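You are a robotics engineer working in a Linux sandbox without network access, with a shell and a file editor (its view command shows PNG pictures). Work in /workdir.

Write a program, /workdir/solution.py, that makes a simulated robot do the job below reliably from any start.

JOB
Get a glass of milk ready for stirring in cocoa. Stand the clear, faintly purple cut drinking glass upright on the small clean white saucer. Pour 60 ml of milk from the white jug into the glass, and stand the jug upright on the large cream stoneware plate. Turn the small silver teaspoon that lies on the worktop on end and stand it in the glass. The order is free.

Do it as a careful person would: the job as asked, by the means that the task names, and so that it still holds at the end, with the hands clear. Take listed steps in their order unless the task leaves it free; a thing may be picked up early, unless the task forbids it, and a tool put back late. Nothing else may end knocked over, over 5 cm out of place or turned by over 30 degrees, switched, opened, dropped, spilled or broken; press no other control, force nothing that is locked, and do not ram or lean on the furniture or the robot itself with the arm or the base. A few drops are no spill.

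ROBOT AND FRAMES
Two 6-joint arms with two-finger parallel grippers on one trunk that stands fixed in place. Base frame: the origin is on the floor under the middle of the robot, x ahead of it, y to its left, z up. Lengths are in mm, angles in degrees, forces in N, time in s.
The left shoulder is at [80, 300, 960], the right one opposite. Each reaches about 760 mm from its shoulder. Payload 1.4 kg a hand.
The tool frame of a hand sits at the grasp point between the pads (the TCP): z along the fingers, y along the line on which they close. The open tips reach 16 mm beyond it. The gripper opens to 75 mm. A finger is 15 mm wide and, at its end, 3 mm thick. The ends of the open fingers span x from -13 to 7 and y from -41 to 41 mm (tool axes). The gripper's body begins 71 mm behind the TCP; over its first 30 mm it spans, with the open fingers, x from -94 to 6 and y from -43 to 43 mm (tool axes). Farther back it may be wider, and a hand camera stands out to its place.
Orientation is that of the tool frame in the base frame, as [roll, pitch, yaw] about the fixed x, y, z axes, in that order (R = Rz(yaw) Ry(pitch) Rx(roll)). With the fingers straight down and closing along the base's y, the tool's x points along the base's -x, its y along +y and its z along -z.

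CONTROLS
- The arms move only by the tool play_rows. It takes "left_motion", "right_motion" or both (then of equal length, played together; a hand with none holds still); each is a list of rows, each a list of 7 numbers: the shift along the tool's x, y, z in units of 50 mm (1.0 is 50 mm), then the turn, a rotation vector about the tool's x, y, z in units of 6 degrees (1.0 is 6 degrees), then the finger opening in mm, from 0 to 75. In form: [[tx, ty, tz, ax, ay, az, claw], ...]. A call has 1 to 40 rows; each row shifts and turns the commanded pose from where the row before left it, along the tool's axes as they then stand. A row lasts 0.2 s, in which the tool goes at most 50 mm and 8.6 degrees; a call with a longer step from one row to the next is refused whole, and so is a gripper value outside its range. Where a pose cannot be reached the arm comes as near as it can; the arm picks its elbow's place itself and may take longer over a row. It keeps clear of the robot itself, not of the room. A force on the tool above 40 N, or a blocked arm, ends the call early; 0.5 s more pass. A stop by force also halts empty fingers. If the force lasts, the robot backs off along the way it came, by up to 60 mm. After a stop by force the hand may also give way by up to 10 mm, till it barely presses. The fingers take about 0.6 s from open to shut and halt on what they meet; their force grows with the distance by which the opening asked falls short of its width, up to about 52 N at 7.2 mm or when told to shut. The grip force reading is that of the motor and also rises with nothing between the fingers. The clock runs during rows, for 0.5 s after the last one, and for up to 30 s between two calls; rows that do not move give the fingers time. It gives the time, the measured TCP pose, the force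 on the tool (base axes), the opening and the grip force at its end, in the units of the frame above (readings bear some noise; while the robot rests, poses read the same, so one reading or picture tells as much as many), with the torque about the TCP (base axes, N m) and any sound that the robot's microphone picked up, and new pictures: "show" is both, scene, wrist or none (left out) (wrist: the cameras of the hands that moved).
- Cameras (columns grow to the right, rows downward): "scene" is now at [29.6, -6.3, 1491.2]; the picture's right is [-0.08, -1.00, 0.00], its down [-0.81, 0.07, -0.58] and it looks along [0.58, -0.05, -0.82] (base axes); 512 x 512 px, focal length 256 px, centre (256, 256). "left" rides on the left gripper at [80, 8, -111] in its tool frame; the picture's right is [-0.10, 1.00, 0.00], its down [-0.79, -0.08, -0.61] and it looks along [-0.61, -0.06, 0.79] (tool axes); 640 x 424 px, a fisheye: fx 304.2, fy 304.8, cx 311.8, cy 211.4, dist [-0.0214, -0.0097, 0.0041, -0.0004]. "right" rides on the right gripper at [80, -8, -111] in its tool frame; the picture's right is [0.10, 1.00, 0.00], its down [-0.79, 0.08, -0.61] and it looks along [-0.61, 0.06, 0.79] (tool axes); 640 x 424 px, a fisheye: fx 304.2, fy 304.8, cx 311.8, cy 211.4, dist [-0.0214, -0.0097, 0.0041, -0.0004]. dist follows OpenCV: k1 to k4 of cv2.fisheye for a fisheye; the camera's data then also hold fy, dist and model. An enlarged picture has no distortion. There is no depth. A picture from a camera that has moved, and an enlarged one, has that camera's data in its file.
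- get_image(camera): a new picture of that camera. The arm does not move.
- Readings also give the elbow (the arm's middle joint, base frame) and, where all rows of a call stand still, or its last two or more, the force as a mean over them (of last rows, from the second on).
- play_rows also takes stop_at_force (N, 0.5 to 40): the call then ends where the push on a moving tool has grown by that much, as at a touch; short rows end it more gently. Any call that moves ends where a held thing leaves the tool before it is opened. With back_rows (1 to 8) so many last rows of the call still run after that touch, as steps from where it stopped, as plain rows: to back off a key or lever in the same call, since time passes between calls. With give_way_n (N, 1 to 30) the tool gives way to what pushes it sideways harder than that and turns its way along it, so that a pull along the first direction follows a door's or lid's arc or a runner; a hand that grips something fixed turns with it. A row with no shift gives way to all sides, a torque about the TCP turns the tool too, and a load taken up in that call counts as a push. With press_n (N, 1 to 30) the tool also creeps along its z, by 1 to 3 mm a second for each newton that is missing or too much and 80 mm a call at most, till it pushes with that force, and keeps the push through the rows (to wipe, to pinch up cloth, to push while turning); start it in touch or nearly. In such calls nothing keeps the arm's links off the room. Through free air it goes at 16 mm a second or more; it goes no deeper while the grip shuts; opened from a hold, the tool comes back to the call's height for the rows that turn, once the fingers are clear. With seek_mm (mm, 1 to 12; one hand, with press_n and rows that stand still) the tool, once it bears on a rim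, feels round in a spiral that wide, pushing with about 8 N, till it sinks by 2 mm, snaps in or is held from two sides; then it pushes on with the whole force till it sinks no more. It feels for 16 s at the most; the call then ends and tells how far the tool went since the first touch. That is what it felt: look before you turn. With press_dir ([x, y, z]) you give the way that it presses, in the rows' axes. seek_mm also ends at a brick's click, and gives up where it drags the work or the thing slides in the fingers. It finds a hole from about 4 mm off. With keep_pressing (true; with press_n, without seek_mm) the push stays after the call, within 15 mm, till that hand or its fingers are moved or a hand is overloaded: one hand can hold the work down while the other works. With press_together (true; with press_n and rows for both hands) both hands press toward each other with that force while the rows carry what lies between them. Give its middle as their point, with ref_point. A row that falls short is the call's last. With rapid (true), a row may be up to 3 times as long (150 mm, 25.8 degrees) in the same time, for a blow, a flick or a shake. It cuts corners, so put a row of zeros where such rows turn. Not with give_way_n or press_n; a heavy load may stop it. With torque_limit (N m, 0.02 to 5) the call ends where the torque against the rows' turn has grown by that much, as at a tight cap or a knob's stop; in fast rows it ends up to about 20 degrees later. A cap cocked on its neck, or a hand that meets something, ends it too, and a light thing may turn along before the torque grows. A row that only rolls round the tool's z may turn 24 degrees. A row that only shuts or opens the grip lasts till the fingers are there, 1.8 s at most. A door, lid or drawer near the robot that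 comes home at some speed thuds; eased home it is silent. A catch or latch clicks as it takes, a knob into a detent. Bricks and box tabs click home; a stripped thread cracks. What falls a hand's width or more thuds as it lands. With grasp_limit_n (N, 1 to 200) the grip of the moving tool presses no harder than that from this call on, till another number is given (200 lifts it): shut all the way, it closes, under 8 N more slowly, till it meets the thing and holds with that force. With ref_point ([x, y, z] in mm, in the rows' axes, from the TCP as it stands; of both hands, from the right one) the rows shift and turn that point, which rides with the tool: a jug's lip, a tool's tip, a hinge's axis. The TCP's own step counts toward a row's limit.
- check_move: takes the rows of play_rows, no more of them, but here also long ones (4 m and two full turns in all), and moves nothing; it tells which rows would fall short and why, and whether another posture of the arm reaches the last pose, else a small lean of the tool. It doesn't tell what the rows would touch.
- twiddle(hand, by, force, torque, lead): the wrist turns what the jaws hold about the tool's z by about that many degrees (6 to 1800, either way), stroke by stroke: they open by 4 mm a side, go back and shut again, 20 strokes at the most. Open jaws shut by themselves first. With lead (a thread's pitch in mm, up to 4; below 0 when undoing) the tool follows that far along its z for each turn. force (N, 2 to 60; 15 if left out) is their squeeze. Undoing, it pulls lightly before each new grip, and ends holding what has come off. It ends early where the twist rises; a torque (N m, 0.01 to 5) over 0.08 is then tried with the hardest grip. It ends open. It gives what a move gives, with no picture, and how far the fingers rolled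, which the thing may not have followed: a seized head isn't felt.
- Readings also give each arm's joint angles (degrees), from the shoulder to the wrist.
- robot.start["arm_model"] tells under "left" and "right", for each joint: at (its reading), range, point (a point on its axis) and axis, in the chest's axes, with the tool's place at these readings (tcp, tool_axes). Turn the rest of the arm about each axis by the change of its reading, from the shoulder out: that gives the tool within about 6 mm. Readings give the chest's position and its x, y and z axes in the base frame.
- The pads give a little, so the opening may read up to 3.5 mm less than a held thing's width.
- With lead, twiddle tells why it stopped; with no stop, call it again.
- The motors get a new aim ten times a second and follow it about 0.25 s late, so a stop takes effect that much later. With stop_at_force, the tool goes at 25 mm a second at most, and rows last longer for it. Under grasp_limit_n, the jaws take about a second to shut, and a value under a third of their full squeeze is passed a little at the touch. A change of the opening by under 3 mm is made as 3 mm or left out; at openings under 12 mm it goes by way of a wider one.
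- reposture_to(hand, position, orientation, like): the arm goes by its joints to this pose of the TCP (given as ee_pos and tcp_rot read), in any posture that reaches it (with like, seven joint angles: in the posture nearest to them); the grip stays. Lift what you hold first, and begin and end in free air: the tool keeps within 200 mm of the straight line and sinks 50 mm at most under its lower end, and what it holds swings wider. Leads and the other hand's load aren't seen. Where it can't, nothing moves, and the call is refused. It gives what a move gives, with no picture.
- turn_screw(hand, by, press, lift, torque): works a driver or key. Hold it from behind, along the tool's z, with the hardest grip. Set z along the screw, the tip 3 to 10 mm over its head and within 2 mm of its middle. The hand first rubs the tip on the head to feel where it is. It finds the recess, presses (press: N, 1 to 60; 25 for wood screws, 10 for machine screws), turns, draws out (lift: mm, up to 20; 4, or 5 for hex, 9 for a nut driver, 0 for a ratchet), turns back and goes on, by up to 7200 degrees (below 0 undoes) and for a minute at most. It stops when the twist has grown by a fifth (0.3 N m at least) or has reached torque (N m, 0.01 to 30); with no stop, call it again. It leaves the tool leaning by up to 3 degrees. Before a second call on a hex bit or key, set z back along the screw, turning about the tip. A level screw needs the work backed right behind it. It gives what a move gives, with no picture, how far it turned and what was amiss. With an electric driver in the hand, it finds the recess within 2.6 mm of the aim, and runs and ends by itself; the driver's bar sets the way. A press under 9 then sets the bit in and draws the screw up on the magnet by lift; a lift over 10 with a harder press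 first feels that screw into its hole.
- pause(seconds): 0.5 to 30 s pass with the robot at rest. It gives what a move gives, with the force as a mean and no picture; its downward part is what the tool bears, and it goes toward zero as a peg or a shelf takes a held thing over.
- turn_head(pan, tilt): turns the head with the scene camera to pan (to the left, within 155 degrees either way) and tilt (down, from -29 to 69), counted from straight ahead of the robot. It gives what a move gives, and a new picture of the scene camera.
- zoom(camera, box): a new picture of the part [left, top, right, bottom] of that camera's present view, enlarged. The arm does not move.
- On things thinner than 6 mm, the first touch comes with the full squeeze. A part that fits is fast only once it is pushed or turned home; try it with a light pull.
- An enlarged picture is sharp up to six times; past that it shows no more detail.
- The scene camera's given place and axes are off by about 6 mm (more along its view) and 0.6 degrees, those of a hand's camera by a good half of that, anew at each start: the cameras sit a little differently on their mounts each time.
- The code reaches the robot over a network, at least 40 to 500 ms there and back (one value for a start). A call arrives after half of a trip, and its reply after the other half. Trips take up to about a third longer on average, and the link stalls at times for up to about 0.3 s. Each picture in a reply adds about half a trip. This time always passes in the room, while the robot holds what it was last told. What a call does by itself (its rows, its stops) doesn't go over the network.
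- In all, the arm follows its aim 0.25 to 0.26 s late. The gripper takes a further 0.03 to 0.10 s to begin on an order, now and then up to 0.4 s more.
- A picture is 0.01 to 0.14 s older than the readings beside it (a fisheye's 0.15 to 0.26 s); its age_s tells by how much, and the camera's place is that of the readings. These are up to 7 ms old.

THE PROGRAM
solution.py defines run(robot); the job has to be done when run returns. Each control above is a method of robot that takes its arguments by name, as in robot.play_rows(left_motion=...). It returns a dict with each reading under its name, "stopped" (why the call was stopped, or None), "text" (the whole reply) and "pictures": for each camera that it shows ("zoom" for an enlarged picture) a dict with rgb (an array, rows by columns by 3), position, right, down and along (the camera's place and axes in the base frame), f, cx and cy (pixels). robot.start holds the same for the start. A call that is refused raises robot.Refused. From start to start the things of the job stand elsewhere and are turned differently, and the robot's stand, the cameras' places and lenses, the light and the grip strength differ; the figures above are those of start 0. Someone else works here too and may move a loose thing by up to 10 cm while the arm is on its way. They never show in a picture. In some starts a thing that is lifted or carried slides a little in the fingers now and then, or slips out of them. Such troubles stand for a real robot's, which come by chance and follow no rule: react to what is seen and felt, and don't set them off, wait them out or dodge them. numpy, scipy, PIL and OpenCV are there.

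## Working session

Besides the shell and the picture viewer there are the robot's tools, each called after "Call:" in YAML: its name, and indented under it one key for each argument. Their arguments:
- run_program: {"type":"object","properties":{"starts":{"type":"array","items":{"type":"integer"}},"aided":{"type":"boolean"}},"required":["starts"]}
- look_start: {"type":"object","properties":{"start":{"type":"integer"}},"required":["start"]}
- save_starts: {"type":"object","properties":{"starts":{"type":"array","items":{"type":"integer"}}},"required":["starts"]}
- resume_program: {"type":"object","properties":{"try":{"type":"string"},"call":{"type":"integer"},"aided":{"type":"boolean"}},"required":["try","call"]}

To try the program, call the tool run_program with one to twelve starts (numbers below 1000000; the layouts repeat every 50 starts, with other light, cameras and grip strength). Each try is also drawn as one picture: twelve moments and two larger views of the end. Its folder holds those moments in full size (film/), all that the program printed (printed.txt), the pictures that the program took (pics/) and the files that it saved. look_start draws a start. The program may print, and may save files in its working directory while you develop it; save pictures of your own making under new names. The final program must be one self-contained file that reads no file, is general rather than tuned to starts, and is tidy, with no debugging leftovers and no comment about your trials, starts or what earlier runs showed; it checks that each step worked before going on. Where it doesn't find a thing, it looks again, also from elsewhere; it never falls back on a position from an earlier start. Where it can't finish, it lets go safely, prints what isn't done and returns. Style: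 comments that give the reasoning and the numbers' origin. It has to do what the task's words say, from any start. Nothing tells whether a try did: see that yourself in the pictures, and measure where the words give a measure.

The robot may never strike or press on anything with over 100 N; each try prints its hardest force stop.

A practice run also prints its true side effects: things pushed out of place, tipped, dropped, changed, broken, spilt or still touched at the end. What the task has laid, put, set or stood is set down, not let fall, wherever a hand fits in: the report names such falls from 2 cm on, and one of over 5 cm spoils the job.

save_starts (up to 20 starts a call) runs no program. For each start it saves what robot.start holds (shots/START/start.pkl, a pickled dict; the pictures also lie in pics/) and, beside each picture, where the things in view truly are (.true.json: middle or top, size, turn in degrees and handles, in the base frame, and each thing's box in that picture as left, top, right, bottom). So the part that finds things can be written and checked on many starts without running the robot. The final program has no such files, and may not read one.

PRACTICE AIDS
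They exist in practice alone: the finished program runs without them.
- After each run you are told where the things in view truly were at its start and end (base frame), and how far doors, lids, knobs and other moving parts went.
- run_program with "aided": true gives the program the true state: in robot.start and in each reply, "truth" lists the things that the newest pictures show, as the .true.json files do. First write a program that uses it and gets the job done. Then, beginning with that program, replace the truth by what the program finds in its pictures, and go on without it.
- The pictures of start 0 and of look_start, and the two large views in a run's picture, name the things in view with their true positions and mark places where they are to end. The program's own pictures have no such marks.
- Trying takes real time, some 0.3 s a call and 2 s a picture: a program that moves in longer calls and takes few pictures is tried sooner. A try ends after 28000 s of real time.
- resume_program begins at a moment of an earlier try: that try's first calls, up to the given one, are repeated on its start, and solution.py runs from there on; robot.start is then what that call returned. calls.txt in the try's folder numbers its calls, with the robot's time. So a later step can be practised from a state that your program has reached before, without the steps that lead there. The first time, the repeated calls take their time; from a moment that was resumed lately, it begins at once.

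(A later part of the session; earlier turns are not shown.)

```bash
cd /workdir; cat dev/x2.py dev/x1.py dev/lib.py; cat runs/019_start0/notes.txt | head -120; cat dev/t27.py
```

```text
def run(robot):
    j = restore(robot, '019_start0'); j.survey(); plan = j.plan
    pouring = plan.pouring(j.room.place('glass'))
    j.travel('left', pouring.watch); j.body.settle('left'); j.gauge()(); print('milk', j.milk); j.park()
    grips = [g for g in GLASS_GRIPS if -0.36 < g[1][2, 2]]
    cost, hand, grip = plan.picks("glass", grips, ['right'])[0]; arm = j.arms[hand]
    HANDLING['glass'] = HANDLING['glass']._replace(squeeze=200)
    j.take(Move(0, hand, "glass", grip, None))
    j.go(hand, moved(arm.goal, UP * 150))
    up = inverse(grip)[:3, 2]
    a = pose(aim(20, 5), [470, -150, 1120])
    j.body.play({hand: straight(arm.goal, a, 15, 3)})
    for r in range(10, 116, 5):
        j.body.play({hand: [pose(aim(20, 5, -r), [470, -150, 1120])]})
    robot.pause(seconds=8); p = robot.get_image(camera='scene')
    print((j.body.tool(hand)[:3, :3] @ up)[2], [t for t in p['truth'] if 'glass' in t['name']])
    p = j.body.hand_picture('right'); cv2.imwrite('dump.png', p['rgb'][..., ::-1])

_tj = tipped_jug
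EXTRA = 0
def tipped_jug(glass, azimuth, tilt):
    return moved(_tj(glass, azimuth, tilt), UP * EXTRA * np.interp(tilt, [0, 35], [0, 1]))
def snap(j, tag):
    for h in SIDE:
        p = j.body.hand_picture(h); cv2.imwrite('%s_%s.png' % (tag, h), p['rgb'][..., ::-1])
    t = true_frame('jug'); F = j.body.tool('right') @ inverse(POURING_GRIP)
    print(tag, 'w', j.body.width('right'), j.body.reply['right_gripper_force'], 'true', t, 'believed', F[:3, 3], azimuth_of(F[:3, 1]) - 90, np.degrees(np.arccos(F[2, 2])))
def run(robot):
    global POURING_GRIP, EXTRA
    j = restore(robot, '019_start0'); j.survey(); plan = j.plan
    # handle from the side
    POURING_GRIP = pose(aim(-90, 35), [-72, 0, 64]); HANDLING['jug'] = Handling(110, 34, 200, (2, 16), 2.5, (0, 0, 40))
    pouring = plan.pouring(j.room.place('glass')); print(pouring.azimuth)
    j.travel('left', pouring.watch); j.body.settle('left')
    start = j.room.things['jug'].copy()
    try:
        move = Move(0, 'right', 'jug', POURING_GRIP, tipped_jug(j.room.place('glass'), pouring.azimuth, 0))
        j.take(move); snap(j, 'h0'); j.carry(move); snap(j, 'h1')
        for t in (35, 55, 0): j.tip(pouring.azimuth, t, 3); robot.pause(seconds=3); snap(j, 'h%d' % (t + 2))
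    except Trouble as t: print(t); snap(j, 'hx')
    j.recover(); j.survey()
    POURING_GRIP = pose(aim(-93, 33), [0, 0, 61]); HANDLING['jug'] = Handling(110, 75, 200, (60, 73), 2.5, (0, 0, 40)); EXTRA = 24
    move = Move(0, 'right', 'jug', POURING_GRIP, tipped_jug(j.room.place('glass'), pouring.azimuth, 0))
    j.travel('left', pouring.watch); j.body.settle('left')
    try:
        j.take(move); snap(j, 'b0'); j.carry(move); snap(j, 'b1')
        j.tip(pouring.azimuth, 55, 3); snap(j, 'b55')
        measure = j.gauge()
        for t in (63, 67, 71, 74, 76):
            j.tip(pouring.azimuth, t, 1.5); snap(j, 'b%d' % t); robot.pause(seconds=2); measure(); print(j.milk)
            if j.milk > 55: break
        j.tip(pouring.azimuth, 0, 4); snap(j, 'b2'); measure(); print(j.milk)
    except Trouble as t: print(t); snap(j, 'bx')
    j.recover()
import sys,pickle,glob,time,types,numpy as np,cv2
src=''.join(open(f).read() for f in sorted(glob.glob('/workdir/src/[a-z]_*.py')))
import os
if open('/workdir/dev/built.py').read()!=src: open('/tmp/b%d'%os.getpid(),'w').write(src); os.system('cp /tmp/b%d /workdir/dev/.b%d; mv /workdir/dev/.b%d /workdir/dev/built.py'%((os.getpid(),)*3))
import built as S
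from built import *
np.set_printoptions(precision=2,suppress=True,linewidth=170)
class Replay:
    def __init__(s,L): s.L=L; s.start=L[0][2]
def load(run):
    return pickle.load(open('/workdir/runs/'+run+'/log.pkl','rb'))
def truth(r,name):
    for t in r.get('truth',[]):
        if t['name']==name: return t
def setup(run):
    L=load(run); b=Body(Replay(L)); c,b.head_error=pickle.load(open('/workdir/runs/'+run+'/cal.pkl','rb'))
    for h,a in b.arms.items(): a.offset,a.bend,a.mount,a.base=c[h]
    b.head_picture=[r for n,k,r in L if n=='turn_head'][0]['pictures']['scene']
    d=pickle.load(open('/workdir/runs/'+run+'/scene.pkl','rb'))
    hv=View(dict(rgb=d['rgb'],f=d['focal'][0],cx=d['centre'][0]+.5,cy=d['centre'][1]+.5),camera_pose(b.head_picture)@b.head_error)
    T={}
    for n,k,r in L:
        for t in r.get('truth',[]): T.setdefault(t['name'],t)
    G={}
    for k,n in dict(glass='drinking glass',saucer='saucer',jug='milk jug',plate='large stoneware plate',spoon='teaspoon').items():
        t=T[n]; c=np.array(t['centre'][:2]+[900.]); y=t['yaw']
        if k=='jug': c=c-20*level(y); y=wrap(y+180)
        G[k]=(c,y)
    return L,b,hv,G
RUNS=['014_start23']+['015_start%d'%i for i in (2,4,7,8,11,18,24,28,36,38)]
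def crop(v,n,F,size=300,span=None,pts=True):
    e,pl,bu,fu=LOOKS[n](apply(inverse(F),v.eye),True); e=np.concatenate([e,fu]); P=v.pixels(apply(F,e[:,0])); lo,hi=P.min(0),P.max(0); c=(lo+hi)/2; s=size/((hi-lo).max()*1.25) if span is None else size/span
    M=np.array([[s,0,size/2-s*c[0]],[0,s,size/2-s*c[1]]]); im=cv2.warpAffine(v.rgb[...,::-1].copy(),M,(size,size),flags=cv2.INTER_CUBIC)
    if pts:
        for p in (P-c)*s+size/2: cv2.circle(im,(int(round(p[0])),int(round(p[1]))),1,(0,255,0),-1)
    return im
def sheet(ims,cols,name='a'):
    while len(ims)%cols: ims.append(ims[0]*0)
    cv2.imwrite('/workdir/v/'+name+'.png',np.vstack([np.hstack(ims[i:i+cols]) for i in range(0,len(ims),cols)]))
def notes(run): return pickle.load(open(glob.glob('/workdir/runs/'+run+'*/log.pkl')[0] if '_start' not in run else '/workdir/runs/'+run+'/log.pkl','rb'))
def asview(d):
    v=View.__new__(View); v.__dict__.update(d); return v
def overlay(v,n,F,col=(0,255,0),im=None):
    im=v.rgb[...,::-1].copy() if im is None else im
    e,pl,bu,fu=LOOKS[n](apply(inverse(F),v.eye),True); e=np.concatenate([e,fu])
    for p in v.pixels(apply(F,e[:,0])): cv2.circle(im,(int(round(p[0])),int(round(p[1]))),1,col,-1)
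    return im
23 t68 cal (array([-0.4, -0. , -0.1,  0.5,  2.3,  1.4]), array([ 63.9, 295.1, 962.1])) (array([ 0.5,  0.2,  0. ,  4.3, -2.5, -0.4]), array([  79.6, -295.6,  962. ]))
26 t68 find glass 0.66 [518. 276. 900.] err [-2.3 -0.3  0. ]  
26 t68 find jug 0.67 [ 642. -154.  900.] err [-5.1  1.6  0. ] -2 
26 t68 find plate 0.85 [ 526. -424.  900.] err [-4.3  6.   0. ]  
26 t68 find saucer 0.96 [519. -18. 900.] err [-2.4  1.3  0. ]  
26 t68 find spoon 0.37 [485. 138. 900.] err [-2.4  0.7  0. ] 2 
26 t68 == put_on jug right 3.9 [ 526. -424.  908.]
28 t101 confirm jug 0.43 [ 641. -156.  899.] err [-5.8 -0.1 -1.4] -4 moved [-0.7 -1.7] rival 0.38
30 t104 confirm jug 0.35 [ 642. -158.  901.] err [-5.6 -2.2  0.6] -6 moved [ 0.2 -2. ] rival 0.37
33 t108 at grip jug right [-0.5 -0.9 -0.6] 0.3 w 75.0
39 t119 confirm plate 0.83 [ 526. -424.  900.] err [-4.4  5.6  0.2]  moved [-0.1 -0.4] rival 0.88
41 t123 at set jug right [1.7 0.4 2.7] 1.2 w 61.6
48 t130 find glass 0.66 [518. 276. 900.] err [-2.  -0.3  0. ]  
48 t130 find jug 0.70 [ 530. -423.  908.] err [-4.2  3.1  0. ] -2 
48 t130 find plate 0.85 [ 526. -424.  900.] err [-4.1  5.6  0. ]  
48 t130 find saucer 0.96 [518. -17. 900.] err [-2.7  1.9  0. ]  
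48 t130 find spoon 0.39 [485. 138. 900.] err [-2.4  0.7  0. ] 2 
48 t130 == shift glass left 4.3 [ 445. -176.  900.]
50 t148 confirm glass 0.64 [518. 277. 900.] err [-1.9  1.4  0. ]  moved [0.1 1.7] rival 0.66
52 t150 confirm glass 0.59 [517. 279. 896.] err [-3.4  3.1 -4.3]  moved [-1.4  1.7] rival 0.61
55 t155 at grip glass left [ 0.1 -0.4 -2. ] 0.1 w 75.0
63 t171 at set glass left [ 1.3 -1.8 -0.6] 0.7 w 66.7
70 t182 find glass 0.69 [ 440. -175.  900.] err [-4.   4.3  0. ]  
70 t182 find jug 0.71 [ 530. -423.  908.] err [-4.2  3.1  0. ] -2 
70 t182 find plate 0.85 [ 526. -424.  900.] err [-4.1  5.6  0. ]  
70 t182 find saucer 0.96 [519. -17. 900.] err [-2.3  2.   0. ]  
70 t182 find spoon 0.37 [485. 137. 900.] err [-2.1  0.4  0. ] 2 
70 t182 == pour jug right 3.6 [ 455. -277.  938.]
76 t205 confirm jug 0.52 [ 530. -423.  909.] err [-3.9  2.5  0.6] -2 moved [ 0.3 -0.6] rival 0.55
78 t207 confirm jug 0.47 [ 530. -423.  907.] err [-4.2  2.5 -0.6] -2 moved [-0.3  0. ] rival 0.51
80 t211 at grip jug right [-0.2  0.5  1.1] 0.3 w 74.5
82 t213 confirm glass 0.66 [ 440. -175.  900.] err [-3.8  4.2  0.2]  moved [ 0.2 -0.1] rival 0.66
87 t221 confirm glass 0.70 [ 440. -175.  900.] err [-3.6  4.1  0.2]  moved [ 0.2 -0.1] rival 0.69
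89 t221 wall 0.0 61.6
89 t221 milk 0.0
96 t233 wall 39.0 61.6
96 t233 milk 0.0
99 t238 wall 43.0 61.6
99 t238 milk 0.0
102 t243 wall 47.0 61.6
102 t243 milk 0.0
105 t248 wall 51.0 61.6
105 t248 milk 0.0
108 t253 wall 55.0 61.6
108 t253 milk 0.0
111 t258 wall 59.0 61.6
111 t258 milk 0.0
114 t263 wall 63.0 61.6
114 t263 milk 0.0
117 t268 wall 67.0 61.6
117 t268 milk 0.0
120 t273 wall 71.0 61.6
120 t273 milk 0.0
123 t278 wall 75.0 61.6
123 t278 milk 0.0
126 t283 wall 79.0 61.6
126 t283 milk 0.0
129 t288 wall 83.0 61.6
129 t288 milk 0.0
132 t293 wall 87.0 61.6
132 t293 milk 0.0
135 t298 wall 91.0 61.6
135 t298 milk 0.0
138 t303 wall 95.0 61.6
138 t303 milk 0.0
141 t308 wall 99.0 61.6
141 t308 milk 0.0
144 t313 wall 103.0 61.6
144 t313 milk 0.0
146 t320 wall 0 61.6
146 t320 milk 0.0
146 t320 == recover
153 t331 at set jug right [ 1.3  3.8 -1.4] 1.6 w 61.6
162 t346 find glass 0.55 [ 436. -157.  900.] err [-3.  4.  0.]  
162 t346 find jug 0.20 [ 531. -413.  908.] err [18.9 -4.7 33. ] -174 TILT 96 
162 t346 find plate 0.79 [ 526. -428.  900.] err [-4.7  6.3  0. ]  
162 t346 find saucer 0.96 [519. -18. 900.] err [-2.3  1.3  0. ]  
162 t346 find spoon 0.39 [485. 138. 900.] err [-2.4  0.7  0. ] 2 
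162 t346 == look_around
163 t361 find jug 0.04 [297. 249. 900.] err [-215.8  657.5   25. ] 34 TILT 96 
163 t361 find jug 0.19 [ 417. -277.  900.] err [-95.8 130.7  25. ] -33 TILT 96 
164 t367 find jug 0.27 [336. -95. 900.] err [-176.5  313.3   25. ] -14 TILT 96 
164 t367 find jug 0.21 [ 472. -250.  900.] err [-40.6 158.4  25. ] -56 TILT 96 
165 t373 find jug 0.03 [452. 120. 900.] err [-60.9 528.1  25. ] -71 TILT 96 
165 t373 find jug 0.24 [ 765. -307.  900.] err [252.8 101.3  25. ] 126 TILT 96 
166 t381 == recover
169 t381 find glass 0.56 [ 436. -157.  900.] err [-3.   4.3  0. ]  
169 t381 find jug 0.18 [ 535. -417.  900.] err [22.3 -9.1 25. ] -94 TILT 96 
169 t381 find plate 0.78 [ 526. -428.  900.] err [-4.7  6.3  0. ]  
169 t381 find saucer 0.96 [519. -17. 900.] err [-2.3  2.   0. ]  
169 t381 find spoon 0.39 [485. 138. 900.] err [-2.4  1.3  0. ] 2 
169 t381 == look_around
170 t394 find jug 0.06 [297. 247. 900.] err [-215.3  655.4   25. ] 34 TILT 96 
170 t394 find jug 0.22 [ 297. -243.  900.] err [-215.6  164.6   25. ] -176 TILT 96 
171 t401 find jug 0.28 [336. -95. 900.] err [-176.2  312.8   25. ] -14 TILT 96 
171 t401 find jug 0.21 [ 472. -249.  900.] err [-40.4 158.8  25. ] -56 TILT 96 
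172 t407 find jug 0.03 [690. 162. 900.] err [177.9 570.4  25. ] -18 TILT 96 
172 t407 find jug 0.23 [ 760. -306.  900.] err [247.2 101.8  25. ] 130 TILT 96 
173 t415 == recover
176 t415 find glass 0.56 [ 436. -157.  900.] err [-2.7  4.   0. ]  
176 t415 find jug 0.18 [ 542. -419.  900.] err [ 29.3 -11.3  25. ] -93 TILT 96 
176 t415 find plate 0.78 [ 526. -428.  900.] err [-4.7  6.3  0. ]  
176 t415 find saucer 0.97 [517. -18. 900.] err [-3.6  1.4  0. ]  
176 t415 find spoon 0.38 [485. 138. 900.] err [-2.4  0.7  0. ] 0 
176 t415 == look_around
177 t429 find jug 0.06 [302. 269. 900.] err [-210.3  677.3   25. ] -8 TILT 96 
177 t429 find jug 0.21 [ 299. -242.  900.] err [-213.7  165.9   25. ] -176 TILT 96 
178 t435 find jug 0.30 [335. -93. 900.] err [-177.2  315.1   25. ] -14 TILT 96 
178 t435 find jug 0.22 [ 474. -248.  900.] err [-38.6 159.6  25. ] -55 TILT 96 
179 t441 find jug 0.04 [450. 115. 900.] err [-62.4 523.2  25. ] -2 TILT 96 
179 t441 find jug 0.23 [ 766. -307.  900.] err [253.1 101.2  25. ] 124 TILT 96 
180 t449 == recover
183 t449 find glass 0.56 [ 436. -157.  900.] err [-2.7  4.   0. ]  
183 t449 find jug 0.18 [ 541. -419.  900.] err [ 28.7 -11.   25. ] -93 TILT 96 
183 t449 find plate 0.78 [ 526. -428.  900.] err [-4.7  6.3  0. ]  
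183 t449 find saucer 0.96 [519. -17. 900.] err [-2.4  1.7  0. ]  
183 t449 find spoon 0.39 [485. 138. 900.] err [-2.4  0.7  0. ] 2 
183 t449 == look_around
184 t463 find jug 0.09 [296. 245. 900.] err [-216.   653.1   25. ] 36 TILT 96 
184 t463 find jug 0.16 [ 294. -247.  900.] err [-218.1  160.6   25. ] -178 TILT 96 
exec(open('t25.py').read().split('for az,p,z')[0])
def need(P,m):
    r=np.maximum(np.hypot(P[:,0],P[:,1])-33.5,0); k=r<m
    return (110+np.sqrt(m*m-r[k]**2)-P[k,2]).max(initial=-99)
for az,p,z,sk in [(-93,33,61,0),(-105,33,62,0),(-105,33,62,12),(-105,33,62,20),(-110,33,64,20),(-105,28,62,12),(-105,38,62,12)]:
    G=pose(aim(az,p),[0,0,z]); H=np.concatenate(hand(68)); Ho=np.concatenate(hand(75)[:3])
    hc=min(cdist(apply(backed(G,b),Ho),hp).min()-4.7 for b in (0,5,10,20,30))
    out=[]
    def F(t,g=np.zeros(3),a=0,h=110):
        R=rz(a)@ry(t)@rz(sk); return pose(R,g+UP*h-np.interp(t,[0,35],[66,12])*level(a)-R@JUG_LIP)
    for t in (0,10,20,35,45,55,65,75,85,95): out.append(need(apply(F(t)@G,H),9))
    best=[]
    for g in ([450,-170,900],[500,-150,900],[540,-100,900],[480,0,900],[480,-250,900]):
        g=np.array(g,float); rad=azimuth_of(g-arm.base)
        best.append('%d@%d'%max((min(arm.leeway(F(t,g,rad+a,150)@G) for t in (0,35,60,90)),a) for a in range(0,181,10)))
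    print(az,p,z,sk,'handle clr %.1f'%hc,'lip over rim',np.round(out),best)
```

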